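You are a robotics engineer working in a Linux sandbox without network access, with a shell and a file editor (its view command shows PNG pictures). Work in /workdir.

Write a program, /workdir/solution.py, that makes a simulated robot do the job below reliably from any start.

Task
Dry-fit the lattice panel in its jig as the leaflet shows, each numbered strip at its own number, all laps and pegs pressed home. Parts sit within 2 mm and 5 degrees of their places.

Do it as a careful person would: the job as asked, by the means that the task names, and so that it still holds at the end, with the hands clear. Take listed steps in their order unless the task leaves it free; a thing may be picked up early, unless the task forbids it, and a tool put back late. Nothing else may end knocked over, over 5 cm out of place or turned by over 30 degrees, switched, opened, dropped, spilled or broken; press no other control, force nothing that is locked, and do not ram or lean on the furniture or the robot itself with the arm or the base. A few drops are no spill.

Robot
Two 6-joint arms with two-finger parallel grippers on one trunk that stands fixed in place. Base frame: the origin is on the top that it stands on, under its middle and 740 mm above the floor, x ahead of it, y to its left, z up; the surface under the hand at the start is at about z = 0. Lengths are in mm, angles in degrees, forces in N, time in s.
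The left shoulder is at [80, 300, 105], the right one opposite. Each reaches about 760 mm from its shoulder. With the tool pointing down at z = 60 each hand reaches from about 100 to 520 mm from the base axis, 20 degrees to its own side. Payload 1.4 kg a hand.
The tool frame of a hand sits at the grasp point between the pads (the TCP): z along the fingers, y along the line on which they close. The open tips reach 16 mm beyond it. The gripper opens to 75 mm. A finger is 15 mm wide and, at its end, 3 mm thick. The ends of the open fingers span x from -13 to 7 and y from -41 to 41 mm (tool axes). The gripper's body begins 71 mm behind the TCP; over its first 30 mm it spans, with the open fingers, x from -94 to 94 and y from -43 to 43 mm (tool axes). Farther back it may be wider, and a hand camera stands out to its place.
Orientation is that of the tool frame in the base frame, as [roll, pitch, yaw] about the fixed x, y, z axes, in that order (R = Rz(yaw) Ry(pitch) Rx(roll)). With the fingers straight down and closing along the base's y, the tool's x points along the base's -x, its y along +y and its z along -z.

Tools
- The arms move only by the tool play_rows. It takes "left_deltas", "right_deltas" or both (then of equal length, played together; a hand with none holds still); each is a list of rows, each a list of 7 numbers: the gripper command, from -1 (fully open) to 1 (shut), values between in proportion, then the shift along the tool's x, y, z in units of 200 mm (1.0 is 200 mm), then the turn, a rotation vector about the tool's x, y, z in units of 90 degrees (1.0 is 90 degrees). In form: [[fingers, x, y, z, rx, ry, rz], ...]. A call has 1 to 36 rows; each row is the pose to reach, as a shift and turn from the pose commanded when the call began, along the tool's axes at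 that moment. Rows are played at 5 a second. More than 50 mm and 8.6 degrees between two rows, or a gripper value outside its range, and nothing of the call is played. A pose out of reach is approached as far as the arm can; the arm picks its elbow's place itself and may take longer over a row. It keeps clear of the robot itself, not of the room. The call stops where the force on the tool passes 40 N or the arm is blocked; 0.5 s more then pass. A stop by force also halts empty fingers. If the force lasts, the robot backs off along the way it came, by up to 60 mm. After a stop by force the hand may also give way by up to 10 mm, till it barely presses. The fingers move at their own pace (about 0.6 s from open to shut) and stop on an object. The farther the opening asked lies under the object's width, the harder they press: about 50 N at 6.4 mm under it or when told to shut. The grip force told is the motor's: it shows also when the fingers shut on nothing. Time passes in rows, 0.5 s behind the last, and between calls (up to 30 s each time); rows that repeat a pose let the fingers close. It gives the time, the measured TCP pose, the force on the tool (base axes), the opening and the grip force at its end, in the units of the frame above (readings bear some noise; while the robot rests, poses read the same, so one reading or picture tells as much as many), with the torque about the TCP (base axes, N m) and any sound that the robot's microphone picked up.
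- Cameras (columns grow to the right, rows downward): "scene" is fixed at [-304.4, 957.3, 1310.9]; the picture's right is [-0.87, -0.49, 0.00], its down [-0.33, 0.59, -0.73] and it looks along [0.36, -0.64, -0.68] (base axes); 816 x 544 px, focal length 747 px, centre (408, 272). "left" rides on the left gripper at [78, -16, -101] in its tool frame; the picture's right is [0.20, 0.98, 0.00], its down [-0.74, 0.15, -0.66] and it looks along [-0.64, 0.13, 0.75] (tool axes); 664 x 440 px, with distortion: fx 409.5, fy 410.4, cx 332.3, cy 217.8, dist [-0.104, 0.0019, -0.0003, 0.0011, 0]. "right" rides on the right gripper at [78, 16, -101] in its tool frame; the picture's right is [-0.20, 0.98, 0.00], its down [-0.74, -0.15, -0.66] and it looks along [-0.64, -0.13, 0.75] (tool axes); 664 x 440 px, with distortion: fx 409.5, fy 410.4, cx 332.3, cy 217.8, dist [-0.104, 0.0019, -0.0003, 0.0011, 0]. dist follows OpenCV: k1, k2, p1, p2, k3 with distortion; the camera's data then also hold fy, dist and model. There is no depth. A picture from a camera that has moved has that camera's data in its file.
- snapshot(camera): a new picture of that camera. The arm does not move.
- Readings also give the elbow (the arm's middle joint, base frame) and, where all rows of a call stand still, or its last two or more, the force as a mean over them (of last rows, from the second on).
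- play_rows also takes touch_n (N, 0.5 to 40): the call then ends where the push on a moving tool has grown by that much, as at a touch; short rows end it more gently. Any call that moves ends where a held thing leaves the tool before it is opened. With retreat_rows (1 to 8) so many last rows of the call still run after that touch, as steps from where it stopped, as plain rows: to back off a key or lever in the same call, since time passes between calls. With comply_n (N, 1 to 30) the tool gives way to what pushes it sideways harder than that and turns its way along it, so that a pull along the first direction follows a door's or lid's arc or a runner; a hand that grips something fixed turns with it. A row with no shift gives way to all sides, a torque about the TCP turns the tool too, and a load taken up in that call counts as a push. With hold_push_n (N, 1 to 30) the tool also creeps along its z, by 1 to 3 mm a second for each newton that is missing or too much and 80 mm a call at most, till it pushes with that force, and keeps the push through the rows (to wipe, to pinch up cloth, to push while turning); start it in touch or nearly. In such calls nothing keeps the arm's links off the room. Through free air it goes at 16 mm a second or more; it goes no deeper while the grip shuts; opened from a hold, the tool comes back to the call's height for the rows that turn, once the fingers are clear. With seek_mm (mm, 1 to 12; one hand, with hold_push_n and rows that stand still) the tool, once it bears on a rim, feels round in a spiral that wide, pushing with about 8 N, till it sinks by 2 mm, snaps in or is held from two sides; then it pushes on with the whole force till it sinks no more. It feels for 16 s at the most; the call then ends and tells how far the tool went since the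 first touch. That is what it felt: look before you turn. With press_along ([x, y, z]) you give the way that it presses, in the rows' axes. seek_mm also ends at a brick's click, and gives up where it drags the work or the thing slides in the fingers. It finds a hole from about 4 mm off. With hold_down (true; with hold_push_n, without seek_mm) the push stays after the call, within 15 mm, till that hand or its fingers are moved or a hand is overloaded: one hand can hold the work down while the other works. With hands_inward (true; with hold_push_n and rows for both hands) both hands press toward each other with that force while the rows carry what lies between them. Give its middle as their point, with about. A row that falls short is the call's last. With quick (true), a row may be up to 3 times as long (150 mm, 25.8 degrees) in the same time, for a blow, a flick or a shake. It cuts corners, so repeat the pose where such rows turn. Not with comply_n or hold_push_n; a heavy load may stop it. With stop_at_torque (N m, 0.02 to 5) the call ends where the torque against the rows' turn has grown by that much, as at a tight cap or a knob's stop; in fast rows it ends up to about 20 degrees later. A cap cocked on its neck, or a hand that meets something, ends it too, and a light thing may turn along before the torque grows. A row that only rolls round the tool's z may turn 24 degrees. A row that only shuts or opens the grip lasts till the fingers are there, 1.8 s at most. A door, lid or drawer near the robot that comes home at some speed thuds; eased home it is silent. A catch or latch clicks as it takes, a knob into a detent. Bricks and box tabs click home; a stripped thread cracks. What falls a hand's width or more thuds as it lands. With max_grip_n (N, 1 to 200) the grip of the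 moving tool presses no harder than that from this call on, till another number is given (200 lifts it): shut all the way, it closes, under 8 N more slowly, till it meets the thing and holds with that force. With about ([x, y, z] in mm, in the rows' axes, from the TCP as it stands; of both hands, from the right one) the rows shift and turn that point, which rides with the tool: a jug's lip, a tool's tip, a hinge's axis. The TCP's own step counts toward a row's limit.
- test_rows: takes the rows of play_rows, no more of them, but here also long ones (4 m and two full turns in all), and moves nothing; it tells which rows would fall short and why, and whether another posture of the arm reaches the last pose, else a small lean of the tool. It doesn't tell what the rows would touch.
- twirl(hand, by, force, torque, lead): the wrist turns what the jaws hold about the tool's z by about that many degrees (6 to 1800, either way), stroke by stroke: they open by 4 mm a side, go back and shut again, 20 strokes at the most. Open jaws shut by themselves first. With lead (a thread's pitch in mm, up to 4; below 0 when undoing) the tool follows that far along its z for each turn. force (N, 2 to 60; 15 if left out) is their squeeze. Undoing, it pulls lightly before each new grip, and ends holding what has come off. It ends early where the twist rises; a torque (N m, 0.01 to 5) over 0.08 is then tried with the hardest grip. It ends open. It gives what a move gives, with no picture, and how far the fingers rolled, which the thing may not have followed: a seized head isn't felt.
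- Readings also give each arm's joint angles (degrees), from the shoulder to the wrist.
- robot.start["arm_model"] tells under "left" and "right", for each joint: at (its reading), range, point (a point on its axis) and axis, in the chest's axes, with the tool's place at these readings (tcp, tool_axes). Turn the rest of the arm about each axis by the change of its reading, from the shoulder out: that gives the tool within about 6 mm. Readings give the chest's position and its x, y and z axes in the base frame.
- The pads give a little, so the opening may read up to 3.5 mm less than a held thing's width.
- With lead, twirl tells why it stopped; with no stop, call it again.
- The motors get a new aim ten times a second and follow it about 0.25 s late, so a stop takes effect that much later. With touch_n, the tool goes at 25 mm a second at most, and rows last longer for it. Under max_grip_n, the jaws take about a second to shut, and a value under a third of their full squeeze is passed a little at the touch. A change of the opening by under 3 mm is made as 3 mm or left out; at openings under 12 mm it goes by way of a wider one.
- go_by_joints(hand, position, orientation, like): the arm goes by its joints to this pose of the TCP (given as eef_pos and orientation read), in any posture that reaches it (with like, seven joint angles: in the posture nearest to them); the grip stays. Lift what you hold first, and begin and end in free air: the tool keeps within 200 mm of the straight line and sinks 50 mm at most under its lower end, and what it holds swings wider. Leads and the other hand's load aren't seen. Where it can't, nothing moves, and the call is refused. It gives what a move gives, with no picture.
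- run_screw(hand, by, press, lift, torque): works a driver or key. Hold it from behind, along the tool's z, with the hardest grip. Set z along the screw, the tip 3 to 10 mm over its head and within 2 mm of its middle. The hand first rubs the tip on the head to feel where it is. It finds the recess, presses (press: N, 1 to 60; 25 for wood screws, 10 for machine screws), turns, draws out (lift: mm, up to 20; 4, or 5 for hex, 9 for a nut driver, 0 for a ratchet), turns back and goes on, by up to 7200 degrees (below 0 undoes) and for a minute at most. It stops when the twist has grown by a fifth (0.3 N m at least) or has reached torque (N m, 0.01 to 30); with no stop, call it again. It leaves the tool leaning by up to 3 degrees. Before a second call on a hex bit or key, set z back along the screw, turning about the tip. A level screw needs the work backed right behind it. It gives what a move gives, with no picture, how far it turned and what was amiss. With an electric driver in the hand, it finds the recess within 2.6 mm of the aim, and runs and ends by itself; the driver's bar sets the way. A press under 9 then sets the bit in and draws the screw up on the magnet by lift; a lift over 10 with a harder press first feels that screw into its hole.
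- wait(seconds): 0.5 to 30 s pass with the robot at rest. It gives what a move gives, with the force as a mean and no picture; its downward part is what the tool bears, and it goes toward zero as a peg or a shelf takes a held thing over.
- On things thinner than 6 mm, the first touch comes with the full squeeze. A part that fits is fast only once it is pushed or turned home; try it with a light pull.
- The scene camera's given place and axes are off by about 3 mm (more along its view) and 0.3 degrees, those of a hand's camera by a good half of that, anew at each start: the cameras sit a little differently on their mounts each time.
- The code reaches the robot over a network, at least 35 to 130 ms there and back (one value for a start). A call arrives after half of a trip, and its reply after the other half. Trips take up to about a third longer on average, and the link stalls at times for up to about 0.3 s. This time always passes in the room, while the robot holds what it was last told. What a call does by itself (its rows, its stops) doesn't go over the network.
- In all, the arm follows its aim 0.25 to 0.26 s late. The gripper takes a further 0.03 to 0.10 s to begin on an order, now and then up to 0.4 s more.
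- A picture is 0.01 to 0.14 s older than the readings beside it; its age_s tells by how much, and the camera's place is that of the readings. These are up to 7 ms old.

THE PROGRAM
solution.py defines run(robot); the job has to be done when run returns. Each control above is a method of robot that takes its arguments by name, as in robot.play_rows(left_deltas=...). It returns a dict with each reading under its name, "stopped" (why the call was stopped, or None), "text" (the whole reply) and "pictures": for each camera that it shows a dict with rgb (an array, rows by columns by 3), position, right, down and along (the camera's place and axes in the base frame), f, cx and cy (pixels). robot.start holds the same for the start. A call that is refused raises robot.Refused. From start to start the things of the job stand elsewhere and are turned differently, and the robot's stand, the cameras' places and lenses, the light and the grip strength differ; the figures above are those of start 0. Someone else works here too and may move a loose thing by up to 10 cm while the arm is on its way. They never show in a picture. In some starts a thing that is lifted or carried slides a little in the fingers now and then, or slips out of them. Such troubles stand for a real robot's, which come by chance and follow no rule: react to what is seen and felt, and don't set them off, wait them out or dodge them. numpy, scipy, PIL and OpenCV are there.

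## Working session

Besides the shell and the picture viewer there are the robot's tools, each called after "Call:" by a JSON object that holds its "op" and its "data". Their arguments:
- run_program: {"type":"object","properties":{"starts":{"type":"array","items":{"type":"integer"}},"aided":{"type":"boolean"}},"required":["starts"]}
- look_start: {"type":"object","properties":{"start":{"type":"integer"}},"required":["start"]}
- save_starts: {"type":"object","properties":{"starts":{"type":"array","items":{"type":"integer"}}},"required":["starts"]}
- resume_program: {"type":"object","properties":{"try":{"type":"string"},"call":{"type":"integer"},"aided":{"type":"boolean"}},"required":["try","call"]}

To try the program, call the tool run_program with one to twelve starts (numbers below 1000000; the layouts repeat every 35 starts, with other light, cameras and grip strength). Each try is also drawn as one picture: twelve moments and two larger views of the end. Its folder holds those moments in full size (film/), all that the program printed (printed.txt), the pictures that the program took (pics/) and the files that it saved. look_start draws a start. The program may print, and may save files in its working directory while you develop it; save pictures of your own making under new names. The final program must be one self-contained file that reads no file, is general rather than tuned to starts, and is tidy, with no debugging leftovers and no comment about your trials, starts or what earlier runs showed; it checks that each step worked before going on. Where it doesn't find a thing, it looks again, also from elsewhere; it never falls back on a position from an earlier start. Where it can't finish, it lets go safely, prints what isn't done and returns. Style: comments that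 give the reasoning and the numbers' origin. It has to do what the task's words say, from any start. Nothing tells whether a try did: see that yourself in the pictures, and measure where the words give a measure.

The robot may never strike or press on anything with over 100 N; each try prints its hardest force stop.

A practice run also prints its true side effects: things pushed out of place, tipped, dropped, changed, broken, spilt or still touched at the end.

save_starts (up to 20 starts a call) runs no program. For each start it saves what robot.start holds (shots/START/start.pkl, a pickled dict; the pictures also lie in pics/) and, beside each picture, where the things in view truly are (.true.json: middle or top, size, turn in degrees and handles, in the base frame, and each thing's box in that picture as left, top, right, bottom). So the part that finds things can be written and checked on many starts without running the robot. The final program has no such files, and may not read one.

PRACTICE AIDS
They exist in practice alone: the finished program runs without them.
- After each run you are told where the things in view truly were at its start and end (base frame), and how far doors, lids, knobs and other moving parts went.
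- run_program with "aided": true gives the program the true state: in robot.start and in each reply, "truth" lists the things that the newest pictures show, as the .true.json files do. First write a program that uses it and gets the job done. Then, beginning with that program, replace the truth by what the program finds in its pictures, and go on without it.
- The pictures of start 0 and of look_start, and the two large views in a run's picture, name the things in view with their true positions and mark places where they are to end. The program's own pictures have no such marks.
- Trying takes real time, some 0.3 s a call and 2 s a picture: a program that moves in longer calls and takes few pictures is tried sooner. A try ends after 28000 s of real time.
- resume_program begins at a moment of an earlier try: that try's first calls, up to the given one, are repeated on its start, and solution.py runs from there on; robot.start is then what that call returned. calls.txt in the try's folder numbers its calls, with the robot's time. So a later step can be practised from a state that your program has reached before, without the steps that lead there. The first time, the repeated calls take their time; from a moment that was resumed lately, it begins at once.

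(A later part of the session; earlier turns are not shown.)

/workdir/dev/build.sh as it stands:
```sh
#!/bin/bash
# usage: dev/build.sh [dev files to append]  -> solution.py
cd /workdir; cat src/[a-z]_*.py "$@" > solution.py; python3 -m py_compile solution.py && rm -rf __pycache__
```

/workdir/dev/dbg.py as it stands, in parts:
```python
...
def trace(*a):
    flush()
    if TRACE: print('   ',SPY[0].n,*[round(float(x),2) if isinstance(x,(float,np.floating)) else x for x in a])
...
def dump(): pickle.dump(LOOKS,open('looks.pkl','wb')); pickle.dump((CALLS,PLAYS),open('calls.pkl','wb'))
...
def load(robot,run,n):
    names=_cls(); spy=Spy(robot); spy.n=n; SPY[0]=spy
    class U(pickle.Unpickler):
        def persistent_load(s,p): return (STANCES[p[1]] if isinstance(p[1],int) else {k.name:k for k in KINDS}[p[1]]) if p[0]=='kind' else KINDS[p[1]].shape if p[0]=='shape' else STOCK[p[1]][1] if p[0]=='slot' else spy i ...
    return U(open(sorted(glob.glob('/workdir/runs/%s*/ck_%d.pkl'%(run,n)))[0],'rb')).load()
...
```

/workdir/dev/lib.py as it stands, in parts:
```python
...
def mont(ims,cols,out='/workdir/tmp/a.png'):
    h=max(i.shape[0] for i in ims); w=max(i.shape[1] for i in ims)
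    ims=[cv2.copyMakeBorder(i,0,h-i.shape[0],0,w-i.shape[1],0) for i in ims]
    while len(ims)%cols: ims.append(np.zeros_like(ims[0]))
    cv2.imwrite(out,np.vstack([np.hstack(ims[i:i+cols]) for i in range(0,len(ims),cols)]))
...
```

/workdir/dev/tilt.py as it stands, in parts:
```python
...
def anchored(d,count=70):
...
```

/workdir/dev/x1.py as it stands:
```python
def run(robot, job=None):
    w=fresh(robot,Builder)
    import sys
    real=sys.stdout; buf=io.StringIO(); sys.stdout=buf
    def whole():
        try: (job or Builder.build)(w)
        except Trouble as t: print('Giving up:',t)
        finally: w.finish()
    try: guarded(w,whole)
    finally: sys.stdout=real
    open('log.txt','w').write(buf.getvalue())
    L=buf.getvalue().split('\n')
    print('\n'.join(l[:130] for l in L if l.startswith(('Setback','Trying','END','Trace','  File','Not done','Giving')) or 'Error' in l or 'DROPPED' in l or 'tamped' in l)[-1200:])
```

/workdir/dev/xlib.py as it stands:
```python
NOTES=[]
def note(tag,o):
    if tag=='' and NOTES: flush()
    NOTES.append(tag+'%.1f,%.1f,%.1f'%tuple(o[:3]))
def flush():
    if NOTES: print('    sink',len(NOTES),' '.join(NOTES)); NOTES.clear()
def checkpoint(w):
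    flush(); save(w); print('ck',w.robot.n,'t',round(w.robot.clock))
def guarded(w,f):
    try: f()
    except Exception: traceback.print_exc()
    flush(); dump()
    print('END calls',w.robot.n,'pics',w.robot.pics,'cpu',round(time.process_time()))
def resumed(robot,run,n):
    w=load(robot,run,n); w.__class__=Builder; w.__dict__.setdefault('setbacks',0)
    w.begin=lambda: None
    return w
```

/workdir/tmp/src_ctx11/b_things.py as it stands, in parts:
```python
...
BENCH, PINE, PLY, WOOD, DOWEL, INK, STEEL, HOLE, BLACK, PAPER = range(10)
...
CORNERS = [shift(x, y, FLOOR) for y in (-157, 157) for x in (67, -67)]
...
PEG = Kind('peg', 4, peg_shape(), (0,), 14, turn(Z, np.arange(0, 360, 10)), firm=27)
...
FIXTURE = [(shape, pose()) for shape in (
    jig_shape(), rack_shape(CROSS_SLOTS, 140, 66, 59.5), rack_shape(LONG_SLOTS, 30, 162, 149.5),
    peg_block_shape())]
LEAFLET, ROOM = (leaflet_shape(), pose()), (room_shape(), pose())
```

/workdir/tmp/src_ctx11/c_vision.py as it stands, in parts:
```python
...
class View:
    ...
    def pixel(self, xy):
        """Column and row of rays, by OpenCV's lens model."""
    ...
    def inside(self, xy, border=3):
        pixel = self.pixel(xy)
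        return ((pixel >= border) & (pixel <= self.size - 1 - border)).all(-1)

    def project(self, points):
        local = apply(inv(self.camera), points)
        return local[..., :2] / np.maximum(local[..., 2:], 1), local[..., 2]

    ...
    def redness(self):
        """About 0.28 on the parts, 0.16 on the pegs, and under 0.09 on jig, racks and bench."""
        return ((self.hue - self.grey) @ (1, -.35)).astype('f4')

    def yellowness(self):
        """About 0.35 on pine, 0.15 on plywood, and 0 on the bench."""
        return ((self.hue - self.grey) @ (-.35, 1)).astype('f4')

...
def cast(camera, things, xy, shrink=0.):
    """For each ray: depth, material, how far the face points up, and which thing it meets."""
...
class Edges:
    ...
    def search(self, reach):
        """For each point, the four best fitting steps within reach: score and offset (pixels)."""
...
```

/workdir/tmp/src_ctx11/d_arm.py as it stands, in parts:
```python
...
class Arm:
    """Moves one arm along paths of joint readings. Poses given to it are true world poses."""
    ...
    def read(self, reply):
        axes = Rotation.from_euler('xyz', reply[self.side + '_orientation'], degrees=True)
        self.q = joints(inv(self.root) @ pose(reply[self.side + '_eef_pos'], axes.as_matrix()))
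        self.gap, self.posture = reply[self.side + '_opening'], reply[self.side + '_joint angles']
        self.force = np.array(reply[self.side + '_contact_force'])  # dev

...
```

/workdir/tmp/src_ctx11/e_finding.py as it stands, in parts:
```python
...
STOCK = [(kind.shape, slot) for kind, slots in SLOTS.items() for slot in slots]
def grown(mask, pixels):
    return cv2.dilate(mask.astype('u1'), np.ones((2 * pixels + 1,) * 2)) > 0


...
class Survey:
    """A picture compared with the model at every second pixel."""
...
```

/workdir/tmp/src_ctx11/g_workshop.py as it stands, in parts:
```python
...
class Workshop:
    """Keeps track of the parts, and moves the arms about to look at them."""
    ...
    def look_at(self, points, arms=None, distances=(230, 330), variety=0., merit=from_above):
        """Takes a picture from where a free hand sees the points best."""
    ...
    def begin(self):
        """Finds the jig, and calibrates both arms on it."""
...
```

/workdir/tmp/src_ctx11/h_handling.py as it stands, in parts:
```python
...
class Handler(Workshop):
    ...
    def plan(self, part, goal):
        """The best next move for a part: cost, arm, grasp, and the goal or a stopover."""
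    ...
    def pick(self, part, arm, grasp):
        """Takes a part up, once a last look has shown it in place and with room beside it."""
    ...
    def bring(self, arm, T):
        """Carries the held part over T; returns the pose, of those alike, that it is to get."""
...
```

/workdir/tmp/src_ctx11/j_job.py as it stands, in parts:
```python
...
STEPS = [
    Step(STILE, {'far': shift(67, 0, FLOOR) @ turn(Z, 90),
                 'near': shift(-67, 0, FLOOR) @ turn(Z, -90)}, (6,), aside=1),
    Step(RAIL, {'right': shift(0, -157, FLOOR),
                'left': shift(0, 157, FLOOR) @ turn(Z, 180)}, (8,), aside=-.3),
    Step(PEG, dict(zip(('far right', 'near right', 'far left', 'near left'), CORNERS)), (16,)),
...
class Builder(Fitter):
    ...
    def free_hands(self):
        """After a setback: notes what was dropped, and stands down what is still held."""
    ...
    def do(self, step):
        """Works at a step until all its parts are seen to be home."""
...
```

```bash
cd /workdir && cat src/c_vision.py; cat dev/tilt.py | head -40
```

```text
# ------------------------------------------------------------------------------------------------
# Pictures: casting rays at the model, and fitting its edges to those in a picture.
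# A "thing" is a pair (shape, pose); "xy" is a ray's direction in the camera's axes, at z = 1.
# ------------------------------------------------------------------------------------------------

LUMA = np.array([.299, .587, .114])
# Brightness and two colour differences; those are weighted up as wood differs mainly in hue.
YCC = np.array([LUMA, 3 * ((1, 0, 0) - LUMA), 2 * ((0, 0, 1) - LUMA)])
TONES = COLOURS @ YCC.T
RANDOM = np.random.default_rng(0)


class View:
    """One picture. told: the camera's pose as reported; camera: its best known world pose."""

    def __init__(self, picture):
        self.rgb = picture['rgb'].astype('f4')
        self.ycc = cv2.transform(self.rgb, YCC)
        self.f = picture['f']
        self.size = np.array(self.rgb.shape[1::-1])
        self.matrix = np.array([[self.f, 0, picture['cx']],
                                [0, picture.get('fy', self.f), picture['cy']], [0, 0, 1]])
        self.dist = np.array(picture.get('dist', np.zeros(5)), float)
        axes = np.array([picture['right'], picture['down'], picture['along']]).T
        self.told = self.camera = pose(picture['position'], Rotation.from_matrix(axes).as_matrix())
        self.hand = []  # the gripper and what it holds, where they show in the picture
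        soft = np.log(cv2.GaussianBlur(self.rgb, (0, 0), .7) + 4)
        self.hue = soft[..., :2] - soft[..., 1:]  # log of red / green and of green / blue
        self.grey = np.zeros(2)                   # the hue that the grey bench has here

    def pixel(self, xy):
        """Column and row of rays, by OpenCV's lens model."""
        x, y = xy[..., 0], xy[..., 1]
        k1, k2, p1, p2 = self.dist[:4]
        r2 = np.minimum(x * x + y * y, 2.5)  # the polynomial folds back far outside the picture
        radial = 1 + k1 * r2 + k2 * r2 * r2
        bent = np.stack([x * radial + 2 * p1 * x * y + p2 * (r2 + 2 * x * x),
                         y * radial + 2 * p2 * x * y + p1 * (r2 + 2 * y * y)], -1)
        return bent * self.matrix.diagonal()[:2] + self.matrix[:2, 2]

    def inside(self, xy, border=3):
        pixel = self.pixel(xy)
        return ((pixel >= border) & (pixel <= self.size - 1 - border)).all(-1)

    def project(self, points):
        local = apply(inv(self.camera), points)
        return local[..., :2] / np.maximum(local[..., 2:], 1), local[..., 2]

    def grid(self, step):
        """The rays of every step-th pixel, as rows by columns."""
        pixels = np.stack(np.meshgrid(*(np.arange(0., n, step) for n in self.size)), -1)
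        rays = cv2.undistortPoints(pixels.reshape(-1, 1, 2), self.matrix, self.dist)
        return rays.reshape(pixels.shape)

    def sample(self, image, xy):
        """The image's values along rays that are given as rows by columns."""
        return cv2.remap(image, self.pixel(xy).astype('f4'), None, cv2.INTER_CUBIC,
                         borderMode=cv2.BORDER_REPLICATE)

    def redness(self):
        """About 0.28 on the parts, 0.16 on the pegs, and under 0.09 on jig, racks and bench."""
        return ((self.hue - self.grey) @ (1, -.35)).astype('f4')

    def yellowness(self):
        """About 0.35 on pine, 0.15 on plywood, and 0 on the bench."""
        return ((self.hue - self.grey) @ (-.35, 1)).astype('f4')

    def on_plane(self, xy, z):
        rays = np.c_[xy, np.ones(len(xy))] @ self.camera[:3, :3].T
        return self.camera[:3, 3] + rays * (z - self.camera[2, 3]) / np.minimum(rays[:, 2:], -1e-3)


def cast(camera, things, xy, shrink=0.):
    """For each ray: depth, material, how far the face points up, and which thing it meets."""
    rays = np.c_[xy, np.ones(len(xy))]
    depth = -(camera[2, 3] + shrink) / np.minimum(rays @ camera[2, :3], -1e-3)
    material, facing, which = np.full(len(xy), BENCH), np.ones(len(xy)), np.full(len(xy), -1)
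    world = inv(camera)

    def near(corners, x, y):
        if corners[:, 2].max() < 5:
            return np.zeros(0, int)
        spots = corners[:, :2] / np.maximum(corners[:, 2:], 1)
        low, high = spots.min(0), spots.max(0)
        return np.flatnonzero((x >= low[0]) & (x <= high[0]) & (y >= low[1]) & (y <= high[1]))

    for number, (shape, T) in enumerate(things):
        M = world @ T
        subset = near(apply(M, shape.corners), rays[:, 0], rays[:, 1])
        if not len(subset):
            continue
        eye, x, y, local = inv(M)[:3, 3], rays[subset, 0], rays[subset, 1], rays[subset] @ M[:3, :3]
        for corners, planes, stuff in shape.pieces:
            j = near(apply(M, corners), x, y)
            if not len(j):
                continue
            slope = planes[:, :3] @ local[j].T
            slope[np.abs(slope) < 1e-9] = 1e-9
            t = -(planes[:, :3] @ eye + planes[:, 3] + shrink)[:, None] / slope
            entries = np.where(slope < 0, t, -1e9)
            entry, leave = entries.max(0), np.where(slope > 0, t, 1e9).min(0)
            hit = (entry < leave) & (entry > 0) & (entry < depth[subset[j]])
            i = subset[j[hit]]
            depth[i], material[i], which[i] = entry[hit], stuff, number
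            facing[i] = planes[entries[:, hit].argmax(0), :3] @ T[2, :3]
    return depth, material, facing, which


def heights_of(things, points):
    """How high the things reach over some points."""
    far = 1e6
    xy = points.reshape(-1, 3)[:, :2] * (1, -1) / far
    return far - cast(shift(z=far) @ turn(X, 180), things, xy)[0]


class Edges:
    """The points on a group's edges that should show, with the colour step across each."""

    def __init__(self, view, group, others, limit=900):
        camera, things = view.camera, group + others
        rows = np.vstack([shape.edges_at(T) for shape, T in group])
        xy, depth = view.project(rows[:, :3])
        along = rows[:, 3:6] @ camera[:3, :3]
        along = along[:, :2] - xy * along[:, 2:]
        keep = np.flatnonzero((depth > 30) & view.inside(xy, 4) & (norm(along, axis=1) > .25))
        keep = keep[cast(camera, things, xy[keep], .15)[0] > depth[keep]]
        rows, xy, depth, along = rows[keep], xy[keep], depth[keep], along[keep]
        along /= norm(along, axis=1, keepdims=True)
        across = along[:, ::-1] * (-1, 1)

        # Paint the model at four spots across the edge. Light comes from above, so upright faces
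        # are about half as bright. Only a clear step with nothing else close to it is of use.
        spots = xy[:, None] + np.array([-2.6, -.7, .7, 2.6])[:, None] / view.f * across[:, None]
        behind, material, facing, _ = (a.reshape(-1, 4)
                                       for a in cast(camera, things, spots.reshape(-1, 2)))
        tone = TONES[material] * (.48 + .52 * facing.clip(0, 1))[..., None]
        mark = rows[:, 6].astype(int)
        tone[mark >= 0, :2] = TONES[mark[mark >= 0], None]
        steps = np.diff(tone, axis=1) / ((tone[:, 1:, :1] + tone[:, :-1, :1]) / 2 + 10)
        size = norm(steps, axis=2)
        keep = np.flatnonzero((size[:, 1] > .3) & (size[:, ::2].max(1, initial=0) < .2)
                              & (behind.min(1, initial=1e9) > depth - 12))
        if len(keep) > limit:
            keep = keep[np.linspace(0, len(keep) - 1, limit).astype(int)]
        self.view, self.count = view, len(keep)
        self.points, self.xy, self.depth = rows[keep, :3], xy[keep], depth[keep]
        self.along, self.across = along[keep], across[keep]
        self.step, self.thin = steps[keep, 1], mark[keep] == INK

    def jacobian(self, frame):
        """Pixels that each point moves across its edge for a twist of the group about frame."""
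        gradient = np.c_[self.across, -(self.across * self.xy).sum(1)]
        gradient = gradient * (self.view.f / self.depth[:, None]) @ self.view.camera[:3, :3].T
        gradient = gradient @ frame[:3, :3]
        return np.c_[gradient, np.radians(np.cross(apply(inv(frame), self.points), gradient))]

    def search(self, reach):
        """For each point, the four best fitting steps within reach: score and offset (pixels)."""
        view = self.view
        offsets = np.arange(-reach - 3, reach + 4)
        rays = self.xy[:, None] + offsets[:, None] * self.across[:, None] / view.f
        line = sum(view.sample(view.ycc, rays + t * self.along[:, None] / view.f)
                   for t in (-1, 0, 1)) / 3
        change = line[:, 4:] - line[:, :-4]  # the cameras blur colour more than brightness
        change[..., 0] = line[:, 3:-1, 0] - line[:, 1:-3, 0]
        change[self.thin] = ((line[:, 4:] + line[:, :-4]) / 2 - line[:, 2:-2])[self.thin]
        level = np.maximum(line[:, 3:-1, 0] + line[:, 1:-3, 0], 0) / 2 + 10
        wanted = self.step.copy()
        wanted[self.thin, 1:] = 0
        wanted /= norm(wanted, axis=1, keepdims=True) + 1e-9
        response = np.einsum('nkc,nc->nk', change, wanted)
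        agreement = (response / (norm(change, axis=2) + .1)).clip(0, 1) ** 3
        strength = (response / level - .04) / (.3 * norm(self.step, axis=1, keepdims=True))
        a, b, c = response[:, :-2], response[:, 1:-1], response[:, 2:]
        score = ((b >= a) & (b > c) & view.inside(rays[:, 3:-3], 2)) * \
            (strength.clip(0, 1) * agreement)[:, 1:-1]
        offset = offsets[3:-3] + ((c - a) / (2 * np.maximum(2 * b - a - c, 1e-4))).clip(-.5, .5)
        best = np.argsort(-score, axis=1)[:, :4]
        return np.take_along_axis(score, best, 1), np.take_along_axis(offset, best, 1)


class Fit:
    """The twist x about frame that lays a rigid group of things on the picture.

    prior: the covariance that x has beforehand. information: what the picture tells about x.
    share: how many of the count edge points were found, from 0 to about 0.85.
    """

    def __init__(self, view, group, others, frame, prior):
        self.x, self.information, self.share, self.count = np.zeros(6), np.zeros((6, 6)), 0., 0
        self.move = pose()
        for first in (True, False, False):
            edges = Edges(view, [(shape, self.move @ T) for shape, T in group], others)
            if edges.count < 8:
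                self.share = self.count = 0
                return
            self.improve(edges, edges.jacobian(frame @ twist(self.x)), prior, first)
            self.move = frame @ twist(self.x) @ inv(frame)

    def improve(self, edges, J, prior, first):
        """Least squares, in which an edge counts the less the farther (pixels) it is off."""
        spread = np.percentile(np.sqrt(np.einsum('ni,ij,nj->n', J, prior, J)), 80)
        reach = int(np.clip(2.5 * spread, 4, 70)) if first else 4
        score, offset = edges.search(reach)
        guesses, widths = np.zeros((1, 6)), (1.5, 1, .7, .7)
        if reach > 4:
            # Notches and tallies repeat, so the nearest edge may be the wrong one: draw many
            # twists from the prior, and follow up those that bring most points near an edge.
            guesses = RANDOM.multivariate_normal(np.zeros(6), prior, 80 * reach)
            guesses[0] = 0
            bins = np.arange(-reach - 8, reach + 9)
            nearness = (score[..., None] * np.exp(-(offset[..., None] - bins) ** 2 / 18)).max(1)
            index = (np.rint(guesses @ J.T).astype(int) - bins[0]).clip(0, len(bins) - 1)
            guesses = guesses[np.argsort(-nearness[np.arange(len(J)), index].sum(1))[:24]]
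            widths = (4, 3, 3, 2, 2, 1.5, 1.5, 1, 1, .7)
        # Neighbouring points err alike: all together count as 40 at most, of 0.5 pixels each.
        noise, firmness = .25 * max(1, edges.count / 40), np.linalg.inv(prior)
        for width in widths:
            misses = offset - (guesses @ J.T)[..., None]
            weights = score * np.exp(-misses ** 2 / (2 * width ** 2))
            best = weights.argmax(2)[..., None]
            weights, misses = (np.take_along_axis(a, best, 2)[..., 0] for a in (weights, misses))
            information = (J.T * weights[:, None]) @ J / noise
            pull = (weights * misses) @ J / noise - (self.x + guesses) @ firmness
            guesses = guesses + np.linalg.solve(information + firmness, pull[..., None])[..., 0]
        unlikely = np.einsum('hi,ij,hj->h', self.x + guesses, firmness, self.x + guesses)
        best = np.argmax(weights.sum(1) - 2 * noise * unlikely)
        self.x = untwist(twist(self.x) @ twist(guesses[best]))
        self.edges, self.weights = edges, weights[best]  # dev
        self.information = information[best]
        self.share, self.count = weights[best].mean(), edges.count


# usage: tilt.py RUN START K -> tmp/a.png : peg K in many late pictures, with the upright nominal outline
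exec(open('/workdir/dev/lib.py').read())
import pickle
def pic(f):
    p=json.load(open(f[:-3]+'json')); p['rgb']=cv2.imread(f)[...,::-1].copy(); return View(p)
def anchored(d,count=70):
    fs=sorted(glob.glob(d+'/pics/*.png'),key=lambda f:int(os.path.basename(f).split('_')[0]))
    hands=[f for f in fs if 'scene' not in f and '/000_' not in f]
    if len(hands)<60: return []
    base=inv(find_jig(pic([f for f in fs if 'scene' in f][1])))
    roots={s:shift(60,300*k,105) for s,k in SIDES.items()}
    cal={s:Calibration(base@roots[s],MOUNTS[s]) for s in SIDES}
    frame=[(st.kind.shape,T) for st in STEPS[:2] for T in st.places.values()]
    pegs=[(PEG.shape,T) for T in CORNERS]
    def anchor(f,marks,others):
        s='left' if 'left' in f else 'right'; v=pic(f); c=cal[s]
        q=joints(inv(roots[s])@v.told@inv(MOUNTS[s])); cam,doubt=c.expect(q,np.zeros(6)); v.camera=cam
        v.hand=[(gripper_shape(12),cam@inv(c.mount))]
        fit=Fit(v,marks,others+[LEAFLET]+v.hand,cam,doubt*(4 if len(c.sightings)>1 else 1))
        if fit.share>.45 and fit.count>(80 if c.sightings else 200):
            v.camera=cam@inv(twist(fit.x)); c.learn(q,np.zeros(6),v.camera,fit.information); v.name=os.path.basename(f)[:-4]; return v
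    for f in hands[:12]: anchor(f,FIXTURE,STOCK)
    return [v for v in (anchor(f,FIXTURE+frame,pegs) for f in hands[::-1][:count]) if v is not None]
def crop(v,T,S=6,W=150,H=200):
    P=apply(T,[(0,0,16),(0,0,35),(0,0,42),(7,7,35),(-7,-7,35),(7,-7,35),(-7,7,35)]); xy,dep=v.project(P)
    if not v.inside(xy,8).all() or dep.min()<50 or (cast(v.camera,v.hand,xy)[0]<dep).any(): return None
    px=v.pixel(xy); q=norm(px[1]-px[0])/19
    c=T[:3,3]+(0,0,26); z=c-v.camera[:3,3]; z/=norm(z); x=np.cross(z,(0,0,1)); x/=norm(x)
    u,w=np.meshgrid((np.arange(W)-W/2)/S,(np.arange(H)-H/2)/S)
    im=np.ascontiguousarray(v.sample(v.rgb,v.project(c+u[...,None]*x+w[...,None]*np.array([0,0,-1.]))[0]))
    return q,im,x,z
if __name__=='__main__' and len(sys.argv)>3:
    d=glob.glob('/workdir/runs/%s_start%s'%tuple(sys.argv[1:3]))[0]; T=CORNERS[int(sys.argv[3])]
    cs=[(c,v.name) for v in anchored(d) if (c:=crop(v,T))]
    cs.sort(key=lambda c:-c[0][0]); ims=[]
    for (q,im,x,z),n in cs[:16]:
        im=(im[...,::-1]*200/np.percentile(im,98)).clip(0,255).astype('u1').copy()
        for s in (-4,4):
            for y0,y1 in ((20,40),(175,195)): cv2.line(im,(75+6*s,y0),(75+6*s,y1),(0,255,0))
        cv2.putText(im,'%s az%d'%(n,np.degrees(np.arctan2(x[1],x[0]))),(2,12),0,.4,(255,255,255)); ims.append(im)
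```

```bash
cd /workdir && cat > tmp/p1.py <<'E'
import sys; sys.argv=sys.argv[:1]
exec(open('/workdir/dev/tilt.py').read())
V=anchored('/workdir/runs/042_start112',45)
pickle.dump([(v.name,v.camera) for v in V],open('/workdir/tmp/v112.pkl','wb'))
frame=[(st.kind.shape,T) for st in STEPS[:2] for T in st.places.values()]
things=FIXTURE+[LEAFLET]+frame+[t for t in STOCK if t[0] is not PEG.shape]
ims=[]
for v in V:
    P=np.array([[65,-155,32.]]); xy,d=v.project(P)
    if not v.inside(xy,15).all() or cast(v.camera,v.hand,xy)[0]<d: continue
    s=Survey(v,things); c,r=v.pixel(xy)[0].astype(int)
    def cut(a): 
        a=cv2.copyMakeBorder(a,60,60,60,60,0); return cv2.resize(a[r:r+120,c:c+120],None,fx=2.5,fy=2.5,interpolation=cv2.INTER_NEAREST)
    m=v.yellowness()-v.redness()
    a=cut(v.rgb[...,::-1].astype('u1')); cv2.putText(a,'%s %d'%(v.name,d[0]),(3,14),0,.45,(255,255,255))
    ims+=[a,cut(cv2.applyColorMap(((m+.4)*255/1).clip(0,255).astype('u1'),cv2.COLORMAP_JET))]
    print(v.name,d.round(),m[r,c].round(2),v.redness()[r,c].round(2),np.percentile(m[::2,::2][~grown(s.material!=WOOD,1)],[5,50,95,99]))
mont(ims[:16],4)
E
OMP_NUM_THREADS=1 python3 tmp/p1.py
```

```text
506_right [210.] 0.02 0.13 [-0.22 -0.18  0.1   0.21]
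470_right [239.] 0.11 0.15 [-0.21 -0.18  0.02  0.1 ]
375_right [260.] -0.29 0.4 [-0.21 -0.18 -0.11  0.2 ]
```

View /workdir/tmp/a.png

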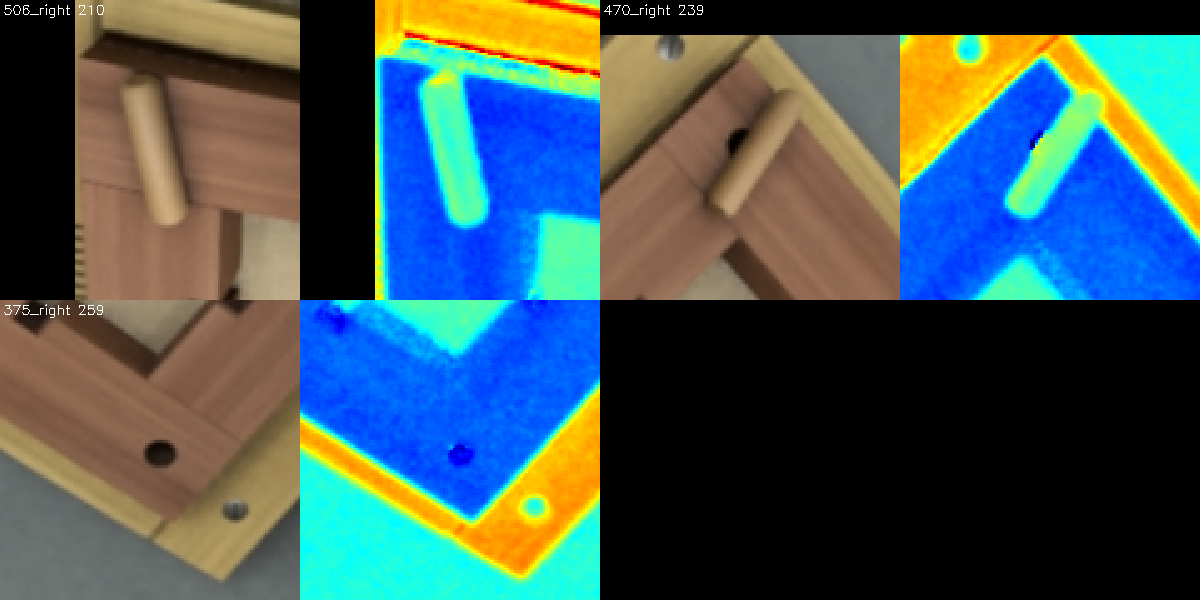

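```bash
cd /workdir && cat > dev/drop.py <<'E'

# ---- dev only: lets go of a carried part at a random row, to practise the recovery ----
DROP={'p':{},'rs':np.random.default_rng(int(time.time()*1000)%10**9),'left':99}
_sweep=Arm.sweep; _rows=Arm.rows
def sweep(self,way):
    self.dropping=bool(self.load) and DROP['left']>0 and DROP['rs'].random()<DROP['p'].get(self.load[0].kind.name,0)
    try: _sweep(self,way)
    finally: self.dropping=False
def rows(self,aims):
    r=_rows(self,aims)
    if getattr(self,'dropping',False):
        self.dropping=False; DROP['left']-=1
        R=r[self.side+'_deltas']; k=int(DROP['rs'].integers(0,max(len(R)-2,1))); self.opening=self.load[0].kind.width+8
        stop=min(k+4,len(R)-1); aims[stop:]=aims[stop]
        for i in range(k,len(R)): R[i]=[1-self.opening/37.5]+R[min(i,stop)][1:]
        trace('LET GO',self.load[0].kind.name,k,len(R))
    return r
Arm.sweep=sweep; Arm.rows=rows
TRUTHS=[]
_look2=Workshop.look
def look2(self,arm):
    v=_look2(self,arm)
    TRUTHS.append((self.robot.n,self.robot.truth))
    return v
Workshop.look=look2
E
cat > dev/x11.py <<'E'

_run=run
def run(robot):
    def job(w):
        w.begin(); w.search(w.parts)
        for step in STEPS[:2]: w.do(step)
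        DROP['p']={'peg':1}
        for part in [p for p in w.parts if p.kind is PEG and p.pose is not None]:
            try:
                _,arm,grasp,target=w.plan(part,CORNERS[DROP['rs'].choice([0,2,2,3,3])])
                w.pick(part,arm,grasp); w.bring(arm,target)
            except Trouble as t: pass
            w.free_hands()
        DROP['p']={}
        checkpoint(w)
        for pts in ([(x,y,15) for x in (-60,25,110) for y in (340,400,450)],[(x,y,15) for x in (-80,0,100) for y in (220,280,340)],[(x,y,20) for x in (-90,0,90) for y in (100,160,210)],[(x,y,5) for x in (-220,-160,-100) for y in (50,180,300)]):
            for k in range(3):
                try: w.look_at(np.array(pts),variety=.8)
                except Trouble: pass
    _run(robot,job)
    pickle.dump(TRUTHS,open('truths.pkl','wb'))
E
dev/build.sh dev/dbg.py dev/xlib.py dev/x1.py dev/drop.py dev/x11.py; python3 - <<'E'
import pickle
T=pickle.load(open('/workdir/runs/041_start5/truths.pkl','rb'))
print(type(T[-1][1])); tr=T[-1][1]
if isinstance(tr,dict): print(tr.keys()); tr=sum((v for v in tr.values() if isinstance(v,list)),[])
print([t for t in tr if t['name']=='corner peg'][:1])
E
```

```text
<class 'list'>
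[{'name': 'corner peg', 'centre': [326.0, 8.0, 30.0], 'size': [8.0, 8.0, 35.0], 'yaw': 160.0, 'tilt': 0, 'foot_top_z': [12.0, 47.0]}]
```

Call:
{"op": "run_program", "data": {"starts": [1,3,7,8,10,15,19,24], "aided": true}}

```text
start 1: the program ran to its end; ended at 646 s after 336 calls; force stops 0; side effects: none; picture: runs/043_start1/film.png
truly, at the start (base frame, mm): frame stile middle [321.0, -109.0, 8.0], turned -1.0 degrees; frame rail middle [284.0, -330.0, 8.0], turned 71.0 degrees; frame stile middle [358.0, -179.0, 8.0], turned 2.0 degrees; frame rail middle [463.0, -299.0, 8.0], turned 35.0 degrees; numbered cross strip middle [139.0, 462.0, 9.0], turned -165.0 degrees; numbered cross strip middle [253.0, 405.0, 16.0], turned -90.0 degrees; numbered cross strip middle [294.0, 405.0, 16.0], turned -90.0 degrees; numbered cross strip middle [335.0, 405.0, 16.0], turned -90.0 degrees; numbered cross strip middle [376.0, 405.0, 16.0], turned -90.0 degrees; numbered cross strip middle [417.0, 405.0, 16.0], turned -90.0 degrees; numbered cross strip middle [458.0, 405.0, 16.0], turned -90.0 degrees; long notched strip middle [461.0, 115.0, 16.0], turned -90.0 degrees; long notched strip middle [499.0, 115.0, 16.0], turned -90.0 degrees; corner peg middle [267.0, 520.0, 23.0], turned -90.0 degrees; corner peg middle [312.0, 520.0, 23.0], turned -90.0 degrees; corner peg middle [357.0, 520.0, 23.0], turned -90.0 degrees
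truly, at the end (base frame, mm): frame stile middle [243.0, 115.0, 20.0], turned -90.0 degrees; frame stile middle [377.0, 115.0, 20.0], turned 90.0 degrees; frame rail middle [309.0, 272.0, 20.0], turned -180.0 degrees; numbered cross strip middle [139.0, 462.0, 9.0], turned -165.0 degrees; numbered cross strip middle [253.0, 405.0, 16.0], turned -90.0 degrees; numbered cross strip middle [294.0, 405.0, 16.0], turned -90.0 degrees; numbered cross strip middle [335.0, 405.0, 16.0], turned -90.0 degrees; numbered cross strip middle [376.0, 405.0, 16.0], turned -90.0 degrees; numbered cross strip middle [417.0, 405.0, 16.0], turned -90.0 degrees; numbered cross strip middle [458.0, 405.0, 16.0], turned -90.0 degrees; long notched strip middle [461.0, 115.0, 16.0], turned -90.0 degrees; long notched strip middle [499.0, 115.0, 16.0], turned -90.0 degrees; corner peg middle [282.0, 319.0, 4.0], turned -42.0 degrees; corner peg middle [313.0, 520.0, 23.0], turned -89.0 degrees; corner peg middle [426.0, 500.0, 4.0], turned 98.0 degrees; corner peg middle [418.0, 478.0, 4.0], turned -89.0 degrees
    249 DROPPED peg [-67.15 158.57  45.69  -0.22  -0.34 -29.86]
    262 DROPPED peg [  6.62 290.64  50.29  -0.22  -0.06 -10.76]
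    275 DROPPED peg [ 82.08 260.6   55.    -0.17  -0.14 -22.61]
    288 DROPPED peg [ 42.69 248.1   64.72  -0.28  -0.1  -10.01]
Not done: peg (far right), peg (near right), peg (far left), peg (near left), cross strip (1), cross strip (2), cross strip (3), c
END calls 336 pics 65 cpu 27

start 3: the program ran to its end; ended at 758 s after 366 calls; force stops 0; side effects: none; picture: runs/043_start3/film.png
truly, at the start (base frame, mm): frame stile middle [321.0, -219.0, 8.0], turned -5.0 degrees; frame rail middle [352.0, -410.0, 8.0], turned 60.0 degrees; frame stile middle [346.0, -291.0, 8.0], turned -2.0 degrees; frame rail middle [513.0, -419.0, 8.0], turned -45.0 degrees; numbered cross strip middle [147.0, 181.0, 9.0], turned -69.0 degrees; numbered cross strip middle [253.0, 305.0, 16.0], turned -90.0 degrees; numbered cross strip middle [310.0, 222.0, 9.0], turned 6.0 degrees; numbered cross strip middle [335.0, 305.0, 16.0], turned -90.0 degrees; numbered cross strip middle [376.0, 305.0, 16.0], turned -90.0 degrees; numbered cross strip middle [417.0, 305.0, 16.0], turned -90.0 degrees; numbered cross strip middle [458.0, 305.0, 16.0], turned -90.0 degrees; long notched strip middle [461.0, 15.0, 16.0], turned -90.0 degrees; long notched strip middle [499.0, 15.0, 16.0], turned -90.0 degrees; corner peg middle [267.0, 420.0, 23.0], turned -90.0 degrees; corner peg middle [312.0, 420.0, 23.0], turned -90.0 degrees; corner peg middle [357.0, 420.0, 23.0], turned -90.0 degrees
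truly, at the end (base frame, mm): frame stile middle [243.0, 15.0, 20.0], turned -90.0 degrees; frame rail middle [311.0, -142.0, 20.0], turned 0.0 degrees; frame stile middle [377.0, 15.0, 20.0], turned 90.0 degrees; frame rail middle [310.0, 172.0, 20.0], turned 180.0 degrees; numbered cross strip middle [147.0, 181.0, 9.0], turned -69.0 degrees; numbered cross strip middle [253.0, 305.0, 16.0], turned -90.0 degrees; numbered cross strip middle [310.0, 222.0, 9.0], turned 6.0 degrees; numbered cross strip middle [335.0, 305.0, 16.0], turned -90.0 degrees; numbered cross strip middle [376.0, 305.0, 16.0], turned -90.0 degrees; numbered cross strip middle [417.0, 305.0, 16.0], turned -90.0 degrees; numbered cross strip middle [458.0, 305.0, 16.0], turned -90.0 degrees; long notched strip middle [461.0, 15.0, 16.0], turned -90.0 degrees; long notched strip middle [499.0, 15.0, 16.0], turned -90.0 degrees; corner peg middle [287.0, 396.0, 4.0], turned -82.0 degrees; corner peg middle [301.0, 424.0, 20.0], turned 49.0 degrees; corner peg middle [339.0, 376.0, 4.0], turned -89.0 degrees
    280 DROPPED peg [ 12.02 239.35  46.65  -0.23  -0.49 -27.91]
    294 DROPPED peg [ 99.14 385.17  66.59   0.13   0.17  -3.27]
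    306 DROPPED peg [-29.37 376.42  66.05   0.01  -0.33  -6.84]
    318 DROPPED peg [  8.17 372.13  64.21   0.    -0.2   -6.93]
Not done: peg (far right), peg (near right), peg (far left), peg (near left), cross strip (1), cross strip (2), cross strip (3), c
END calls 366 pics 70 cpu 29

start 7: the program ran to its end; ended at 770 s after 370 calls; force stops 0; side effects: none; picture: runs/043_start7/film.png
truly, at the start (base frame, mm): frame stile middle [360.0, -330.0, 8.0], turned 0.0 degrees; frame rail middle [332.0, -590.0, 8.0], turned 175.0 degrees; frame stile middle [340.0, -384.0, 8.0], turned -1.0 degrees; frame rail middle [343.0, -499.0, 8.0], turned -19.0 degrees; numbered cross strip middle [26.0, 84.0, 9.0], turned -15.0 degrees; numbered cross strip middle [253.0, 205.0, 16.0], turned -90.0 degrees; numbered cross strip middle [294.0, 205.0, 16.0], turned -90.0 degrees; numbered cross strip middle [335.0, 205.0, 16.0], turned -90.0 degrees; numbered cross strip middle [376.0, 205.0, 16.0], turned -90.0 degrees; numbered cross strip middle [417.0, 205.0, 16.0], turned -90.0 degrees; numbered cross strip middle [557.0, 299.0, 9.0], turned -79.0 degrees; long notched strip middle [461.0, -85.0, 16.0], turned -90.0 degrees; long notched strip middle [499.0, -85.0, 16.0], turned -90.0 degrees; corner peg middle [267.0, 320.0, 23.0], turned -90.0 degrees; corner peg middle [312.0, 320.0, 23.0], turned -90.0 degrees; corner peg middle [357.0, 320.0, 23.0], turned -90.0 degrees
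truly, at the end (base frame, mm): frame stile middle [377.0, -85.0, 20.0], turned 90.0 degrees; frame rail middle [310.0, 72.0, 20.0], turned -180.0 degrees; frame stile middle [243.0, -85.0, 20.0], turned -90.0 degrees; frame rail middle [310.0, -242.0, 20.0], turned 0.0 degrees; numbered cross strip middle [26.0, 84.0, 9.0], turned -15.0 degrees; numbered cross strip middle [253.0, 205.0, 16.0], turned -90.0 degrees; numbered cross strip middle [294.0, 204.0, 16.0], turned -90.0 degrees; numbered cross strip middle [335.0, 205.0, 16.0], turned -90.0 degrees; numbered cross strip middle [376.0, 205.0, 16.0], turned -90.0 degrees; numbered cross strip middle [417.0, 205.0, 16.0], turned -90.0 degrees; numbered cross strip middle [557.0, 299.0, 9.0], turned -79.0 degrees; long notched strip middle [461.0, -85.0, 16.0], turned -90.0 degrees; long notched strip middle [499.0, -85.0, 16.0], turned -90.0 degrees; corner peg middle [293.0, 285.0, 10.0], turned -113.0 degrees; corner peg middle [390.0, 142.0, 16.0], turned 176.0 degrees; corner peg middle [352.0, 318.0, 20.0], turned -93.0 degrees
Setback: the rail is not where it was.
    267 DROPPED peg [-66.71 157.04  43.71   0.01   0.01 -49.88]
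    280 DROPPED peg [ 57.19 260.52  55.03   0.16   0.1  -33.43]
    293 DROPPED peg [ 68.13 156.4   43.25  -0.11  -0.04 -39.68]
    306 DROPPED peg [ 80.84 307.37  43.46  -0.07  -0.01 -17.48]
Not done: peg (far right), peg (near right), peg (far left), peg (near left), cross strip (1), cross strip (2), cross strip (3), c
END calls 370 pics 67 cpu 34

start 8: the program ran to its end; ended at 807 s after 375 calls; force stops 0; side effects: none; picture: runs/043_start8/film.png
truly, at the start (base frame, mm): frame stile middle [438.0, -391.0, 8.0], turned 0.0 degrees; frame stile middle [192.0, -451.0, 8.0], turned 0.0 degrees; frame rail middle [524.0, -549.0, 8.0], turned 165.0 degrees; numbered cross strip middle [34.0, 98.0, 9.0], turned 143.0 degrees; numbered cross strip middle [203.0, 155.0, 16.0], turned -90.0 degrees; numbered cross strip middle [244.0, 155.0, 16.0], turned -90.0 degrees; numbered cross strip middle [299.0, 78.0, 9.0], turned -5.0 degrees; numbered cross strip middle [326.0, 155.0, 16.0], turned -90.0 degrees; numbered cross strip middle [367.0, 155.0, 16.0], turned -90.0 degrees; numbered cross strip middle [408.0, 155.0, 16.0], turned -90.0 degrees; long notched strip middle [386.0, -74.0, 9.0], turned 86.0 degrees; long notched strip middle [449.0, -135.0, 16.0], turned -90.0 degrees; corner peg middle [217.0, 270.0, 23.0], turned -90.0 degrees; corner peg middle [262.0, 270.0, 23.0], turned -90.0 degrees; corner peg middle [307.0, 270.0, 23.0], turned -90.0 degrees; corner peg middle [352.0, 270.0, 23.0], turned -90.0 degrees
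truly, at the end (base frame, mm): frame stile middle [193.0, -135.0, 20.0], turned -90.0 degrees; frame rail middle [260.0, -292.0, 20.0], turned 0.0 degrees; frame stile middle [327.0, -135.0, 20.0], turned 90.0 degrees; frame rail middle [259.0, 22.0, 20.0], turned -180.0 degrees; numbered cross strip middle [34.0, 98.0, 9.0], turned 143.0 degrees; numbered cross strip middle [203.0, 155.0, 16.0], turned -90.0 degrees; numbered cross strip middle [367.0, 155.0, 16.0], turned -90.0 degrees; numbered cross strip middle [408.0, 155.0, 16.0], turned -90.0 degrees; long notched strip middle [386.0, -74.0, 9.0], turned 86.0 degrees; long notched strip middle [449.0, -135.0, 16.0], turned -90.0 degrees; corner peg middle [220.0, 254.0, 20.0], turned 89.0 degrees; corner peg middle [342.0, 228.0, 4.0], turned -79.0 degrees; star knob middle [310.0, 528.0, 12.0], turned -90.0 degrees; star knob middle [385.0, 528.0, 12.0], turned -90.0 degrees; star knob middle [385.0, 603.0, 12.0], turned -90.0 degrees
    271 DROPPED peg [  7.2  372.    72.93  -0.12   0.12 -44.9 ]
    286 DROPPED peg [133.59 151.3   71.05  -5.1    5.93 -59.88]
    300 DROPPED peg [ 87.46 260.1   48.82  -0.16  -0.02 -24.56]
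    313 DROPPED peg [ 66.74 157.9   43.17   0.05   0.09 -49.64]
Not done: peg (far right), peg (near right), peg (far left), peg (near left), cross strip (1), cross strip (2), cross strip (3), c
END calls 375 pics 68 cpu 36

start 10: the program ran to its end; ended at 745 s after 366 calls; force stops 0; side effects: none; picture: runs/043_start10/film.png
truly, at the start (base frame, mm): frame stile middle [482.0, -410.0, 8.0], turned -9.0 degrees; frame rail middle [117.0, -448.0, 8.0], turned 63.0 degrees; frame stile middle [392.0, -610.0, 8.0], turned -16.0 degrees; frame rail middle [483.0, -491.0, 8.0], turned -3.0 degrees; numbered cross strip middle [171.0, 262.0, 9.0], turned -133.0 degrees; numbered cross strip middle [253.0, 155.0, 16.0], turned -90.0 degrees; numbered cross strip middle [294.0, 155.0, 16.0], turned -90.0 degrees; numbered cross strip middle [335.0, 155.0, 16.0], turned -90.0 degrees; numbered cross strip middle [376.0, 155.0, 16.0], turned -90.0 degrees; numbered cross strip middle [417.0, 155.0, 16.0], turned -90.0 degrees; numbered cross strip middle [458.0, 155.0, 16.0], turned -90.0 degrees; long notched strip middle [461.0, -135.0, 16.0], turned -90.0 degrees; long notched strip middle [499.0, -135.0, 16.0], turned -90.0 degrees; corner peg middle [267.0, 270.0, 23.0], turned -90.0 degrees; corner peg middle [312.0, 270.0, 23.0], turned -90.0 degrees; corner peg middle [357.0, 270.0, 23.0], turned -90.0 degrees
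truly, at the end (base frame, mm): frame stile middle [243.0, -135.0, 20.0], turned -90.0 degrees; frame rail middle [311.0, 22.0, 20.0], turned -180.0 degrees; frame stile middle [377.0, -135.0, 20.0], turned 90.0 degrees; frame rail middle [309.0, -292.0, 20.0], turned 0.0 degrees; numbered cross strip middle [171.0, 262.0, 9.0], turned -133.0 degrees; numbered cross strip middle [253.0, 155.0, 16.0], turned -90.0 degrees; numbered cross strip middle [294.0, 154.0, 16.0], turned -90.0 degrees; numbered cross strip middle [335.0, 155.0, 16.0], turned -90.0 degrees; numbered cross strip middle [376.0, 155.0, 16.0], turned -90.0 degrees; numbered cross strip middle [417.0, 155.0, 16.0], turned -90.0 degrees; numbered cross strip middle [458.0, 155.0, 16.0], turned -90.0 degrees; long notched strip middle [461.0, -135.0, 16.0], turned -90.0 degrees; long notched strip middle [499.0, -135.0, 16.0], turned -90.0 degrees; corner peg middle [301.0, 236.0, 4.0], turned -84.0 degrees; corner peg middle [342.0, 189.0, 16.0], turned -180.0 degrees; corner peg middle [357.0, 82.0, 4.0], turned -79.0 degrees
Setback: the stile is not where it was.
Trying again, as the rail has caught on a stile.
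    269 DROPPED peg [ 67.21 158.54  44.24  -0.1   -0.12 -29.82]
    282 DROPPED peg [ 83.56 357.87  62.94  -0.17   0.14  -7.93]
    297 DROPPED peg [ 55.68 307.97  52.86  -2.22  -0.13  -5.15]
    312 DROPPED peg [ 70.7  181.78  46.9    0.02   0.27 -27.48]
Not done: peg (far right), peg (near right), peg (far left), peg (near left), cross strip (1), cross strip (2), cross strip (3), c
END calls 366 pics 68 cpu 31

start 15: the program ran to its end; ended at 733 s after 345 calls; force stops 0; side effects: none; picture: runs/043_start15/film.png
truly, at the start (base frame, mm): frame stile middle [208.0, -639.0, 8.0], turned -174.0 degrees; frame rail middle [263.0, -540.0, 8.0], turned -12.0 degrees; frame stile middle [282.0, -453.0, 8.0], turned -3.0 degrees; frame rail middle [575.0, -532.0, 8.0], turned 32.0 degrees; numbered cross strip middle [161.0, 75.0, 9.0], turned -58.0 degrees; numbered cross strip middle [253.0, 105.0, 16.0], turned -90.0 degrees; numbered cross strip middle [294.0, 105.0, 16.0], turned -90.0 degrees; numbered cross strip middle [335.0, 105.0, 16.0], turned -90.0 degrees; numbered cross strip middle [376.0, 105.0, 16.0], turned -90.0 degrees; numbered cross strip middle [417.0, 105.0, 16.0], turned -90.0 degrees; numbered cross strip middle [458.0, 105.0, 16.0], turned -90.0 degrees; long notched strip middle [461.0, -185.0, 16.0], turned -90.0 degrees; long notched strip middle [499.0, -185.0, 16.0], turned -90.0 degrees; corner peg middle [357.0, 220.0, 23.0], turned -90.0 degrees; corner peg middle [402.0, 220.0, 23.0], turned -90.0 degrees; star knob middle [360.0, 478.0, 12.0], turned -90.0 degrees
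truly, at the end (base frame, mm): frame stile middle [243.0, -185.0, 20.0], turned -90.0 degrees; frame rail middle [310.0, -342.0, 20.0], turned 0.0 degrees; frame stile middle [377.0, -185.0, 20.0], turned 90.0 degrees; frame rail middle [309.0, -28.0, 20.0], turned -180.0 degrees; numbered cross strip middle [161.0, 75.0, 9.0], turned -58.0 degrees; numbered cross strip middle [253.0, 105.0, 16.0], turned -90.0 degrees; numbered cross strip middle [294.0, 105.0, 16.0], turned -90.0 degrees; numbered cross strip middle [335.0, 105.0, 16.0], turned -90.0 degrees; numbered cross strip middle [376.0, 105.0, 16.0], turned -90.0 degrees; numbered cross strip middle [417.0, 105.0, 16.0], turned -90.0 degrees; numbered cross strip middle [458.0, 105.0, 16.0], turned -90.0 degrees; long notched strip middle [461.0, -185.0, 16.0], turned -90.0 degrees; long notched strip middle [499.0, -185.0, 16.0], turned -90.0 degrees; corner peg middle [409.0, 192.0, 12.0], turned -124.0 degrees; hold-down arm middle [255.0, 488.0, 16.0], turned -90.0 degrees; hold-down arm middle [255.0, 548.0, 16.0], turned -90.0 degrees
Setback: the stile is not where it was.
    238 DROPPED peg [ 18.39 325.57  63.27   0.09   0.4  -18.82]
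    253 DROPPED peg [107.35 252.76  50.53  -1.5    2.33 -30.15]
    268 DROPPED peg [-34.04 189.99  48.42  -0.03   0.18 -42.05]
    281 DROPPED peg [ 17.16 234.49  51.63   0.15   0.11 -31.49]
Not done: peg (far right), peg (near right), peg (far left), peg (near left), cross strip (1), cross strip (2), cross strip (3), c
END calls 345 pics 63 cpu 35

start 19: the program ran to its end; ended at 853 s after 412 calls; force stops 0; side effects: none; picture: runs/043_start19/film.png
truly, at the start (base frame, mm): frame stile middle [234.0, -476.0, 8.0], turned 8.0 degrees; frame rail middle [95.0, -698.0, 8.0], turned -57.0 degrees; frame stile middle [351.0, -555.0, 8.0], turned -2.0 degrees; frame rail middle [430.0, -678.0, 8.0], turned 80.0 degrees; numbered cross strip middle [59.0, 113.0, 9.0], turned 154.0 degrees; numbered cross strip middle [203.0, 55.0, 16.0], turned -90.0 degrees; numbered cross strip middle [244.0, 55.0, 16.0], turned -90.0 degrees; numbered cross strip middle [285.0, 55.0, 16.0], turned -90.0 degrees; numbered cross strip middle [326.0, 55.0, 16.0], turned -90.0 degrees; numbered cross strip middle [367.0, 55.0, 16.0], turned -90.0 degrees; numbered cross strip middle [408.0, 55.0, 16.0], turned -90.0 degrees; long notched strip middle [411.0, -235.0, 16.0], turned -90.0 degrees; long notched strip middle [449.0, -235.0, 16.0], turned -90.0 degrees; corner peg middle [217.0, 170.0, 23.0], turned -90.0 degrees; corner peg middle [262.0, 170.0, 23.0], turned -90.0 degrees; corner peg middle [307.0, 170.0, 23.0], turned -90.0 degrees
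truly, at the end (base frame, mm): frame stile middle [327.0, -235.0, 20.0], turned 90.0 degrees; frame rail middle [259.0, -392.0, 20.0], turned 0.0 degrees; frame stile middle [193.0, -235.0, 20.0], turned -90.0 degrees; frame rail middle [259.0, -79.0, 20.0], turned -180.0 degrees; numbered cross strip middle [59.0, 113.0, 9.0], turned 154.0 degrees; numbered cross strip middle [203.0, 55.0, 16.0], turned -90.0 degrees; numbered cross strip middle [244.0, 55.0, 16.0], turned -90.0 degrees; numbered cross strip middle [285.0, 55.0, 16.0], turned -90.0 degrees; numbered cross strip middle [326.0, 55.0, 16.0], turned -90.0 degrees; numbered cross strip middle [367.0, 55.0, 16.0], turned -90.0 degrees; numbered cross strip middle [408.0, 55.0, 16.0], turned -90.0 degrees; long notched strip middle [411.0, -235.0, 16.0], turned -90.0 degrees; long notched strip middle [449.0, -235.0, 16.0], turned -90.0 degrees; corner peg middle [325.0, -28.0, 9.0], turned -121.0 degrees; corner peg middle [333.0, -28.0, 9.0], turned -153.0 degrees; corner peg middle [105.0, -148.0, 4.0], turned 146.0 degrees
Trying again, as the rail has caught on a stile.
Trying again, as the rail has caught on a stile.
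Trying again, as the rail has caught on a stile.
Trying again, as the rail has caught on a stile.
    300 DROPPED peg [ 66.59 158.23  43.24  -0.16   0.15 -29.69]
    315 DROPPED peg [ 68.22 158.33  42.58  -0.18   0.13 -29.77]
    331 DROPPED peg [ 69.3   49.8  389.63   1.09 -54.39 -24.84]
    346 DROPPED peg [ 67.28 157.44  45.62  -0.09   0.1  -29.82]
Not done: peg (far right), peg (near right), peg (far left), peg (near left), cross strip (1), cross strip (2), cross strip (3), c
END calls 412 pics 67 cpu 35

start 24: the program ran to its end; ended at 805 s after 384 calls; force stops 0; side effects: none; picture: runs/043_start24/film.png
truly, at the start (base frame, mm): frame stile middle [395.0, -290.0, 8.0], turned -4.0 degrees; frame rail middle [135.0, -456.0, 8.0], turned 68.0 degrees; frame stile middle [470.0, -372.0, 8.0], turned 3.0 degrees; frame rail middle [528.0, -497.0, 8.0], turned 151.0 degrees; numbered cross strip middle [88.0, 94.0, 9.0], turned 144.0 degrees; numbered cross strip middle [253.0, 255.0, 16.0], turned -90.0 degrees; numbered cross strip middle [294.0, 255.0, 16.0], turned -90.0 degrees; numbered cross strip middle [335.0, 255.0, 16.0], turned -90.0 degrees; numbered cross strip middle [376.0, 255.0, 16.0], turned -90.0 degrees; numbered cross strip middle [417.0, 255.0, 16.0], turned -90.0 degrees; numbered cross strip middle [458.0, 255.0, 16.0], turned -90.0 degrees; long notched strip middle [461.0, -35.0, 16.0], turned -90.0 degrees; long notched strip middle [499.0, -35.0, 16.0], turned -90.0 degrees; corner peg middle [267.0, 370.0, 23.0], turned -90.0 degrees; corner peg middle [312.0, 370.0, 23.0], turned -90.0 degrees; corner peg middle [357.0, 370.0, 23.0], turned -90.0 degrees
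truly, at the end (base frame, mm): frame stile middle [377.0, -35.0, 20.0], turned 90.0 degrees; frame rail middle [310.0, -192.0, 20.0], turned 0.0 degrees; frame stile middle [243.0, -35.0, 20.0], turned -90.0 degrees; frame rail middle [309.0, 122.0, 20.0], turned -180.0 degrees; numbered cross strip middle [88.0, 94.0, 9.0], turned 144.0 degrees; numbered cross strip middle [253.0, 255.0, 16.0], turned -90.0 degrees; numbered cross strip middle [294.0, 255.0, 16.0], turned -90.0 degrees; numbered cross strip middle [335.0, 255.0, 16.0], turned -90.0 degrees; numbered cross strip middle [376.0, 255.0, 16.0], turned -90.0 degrees; numbered cross strip middle [417.0, 255.0, 16.0], turned -90.0 degrees; numbered cross strip middle [458.0, 255.0, 16.0], turned -90.0 degrees; long notched strip middle [461.0, -35.0, 16.0], turned -90.0 degrees; long notched strip middle [499.0, -35.0, 16.0], turned -90.0 degrees; corner peg middle [268.0, 370.0, 23.0], turned -80.0 degrees; corner peg middle [407.0, 176.0, 4.0], turned 53.0 degrees; corner peg middle [357.0, 370.0, 23.0], turned -87.0 degrees
    249 tamped stile -138.4 1.04
    261 tamped rail 66.4 1.03
    287 DROPPED peg [ 16.74 346.84  47.28  -0.09   0.06 -16.59]
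    300 DROPPED peg [ 67.69 157.72  43.78   0.06   0.07 -49.85]
    313 DROPPED peg [ 47.47 382.43  65.76  -0.05  -0.13  -3.36]
    325 DROPPED peg [168.96 280.51  48.06   1.48   2.22  -9.63]
Not done: peg (far right), peg (near right), peg (far left), peg (near left), cross strip (1), cross strip (2), cross strip (3), c
END calls 384 pics 69 cpu 32
```

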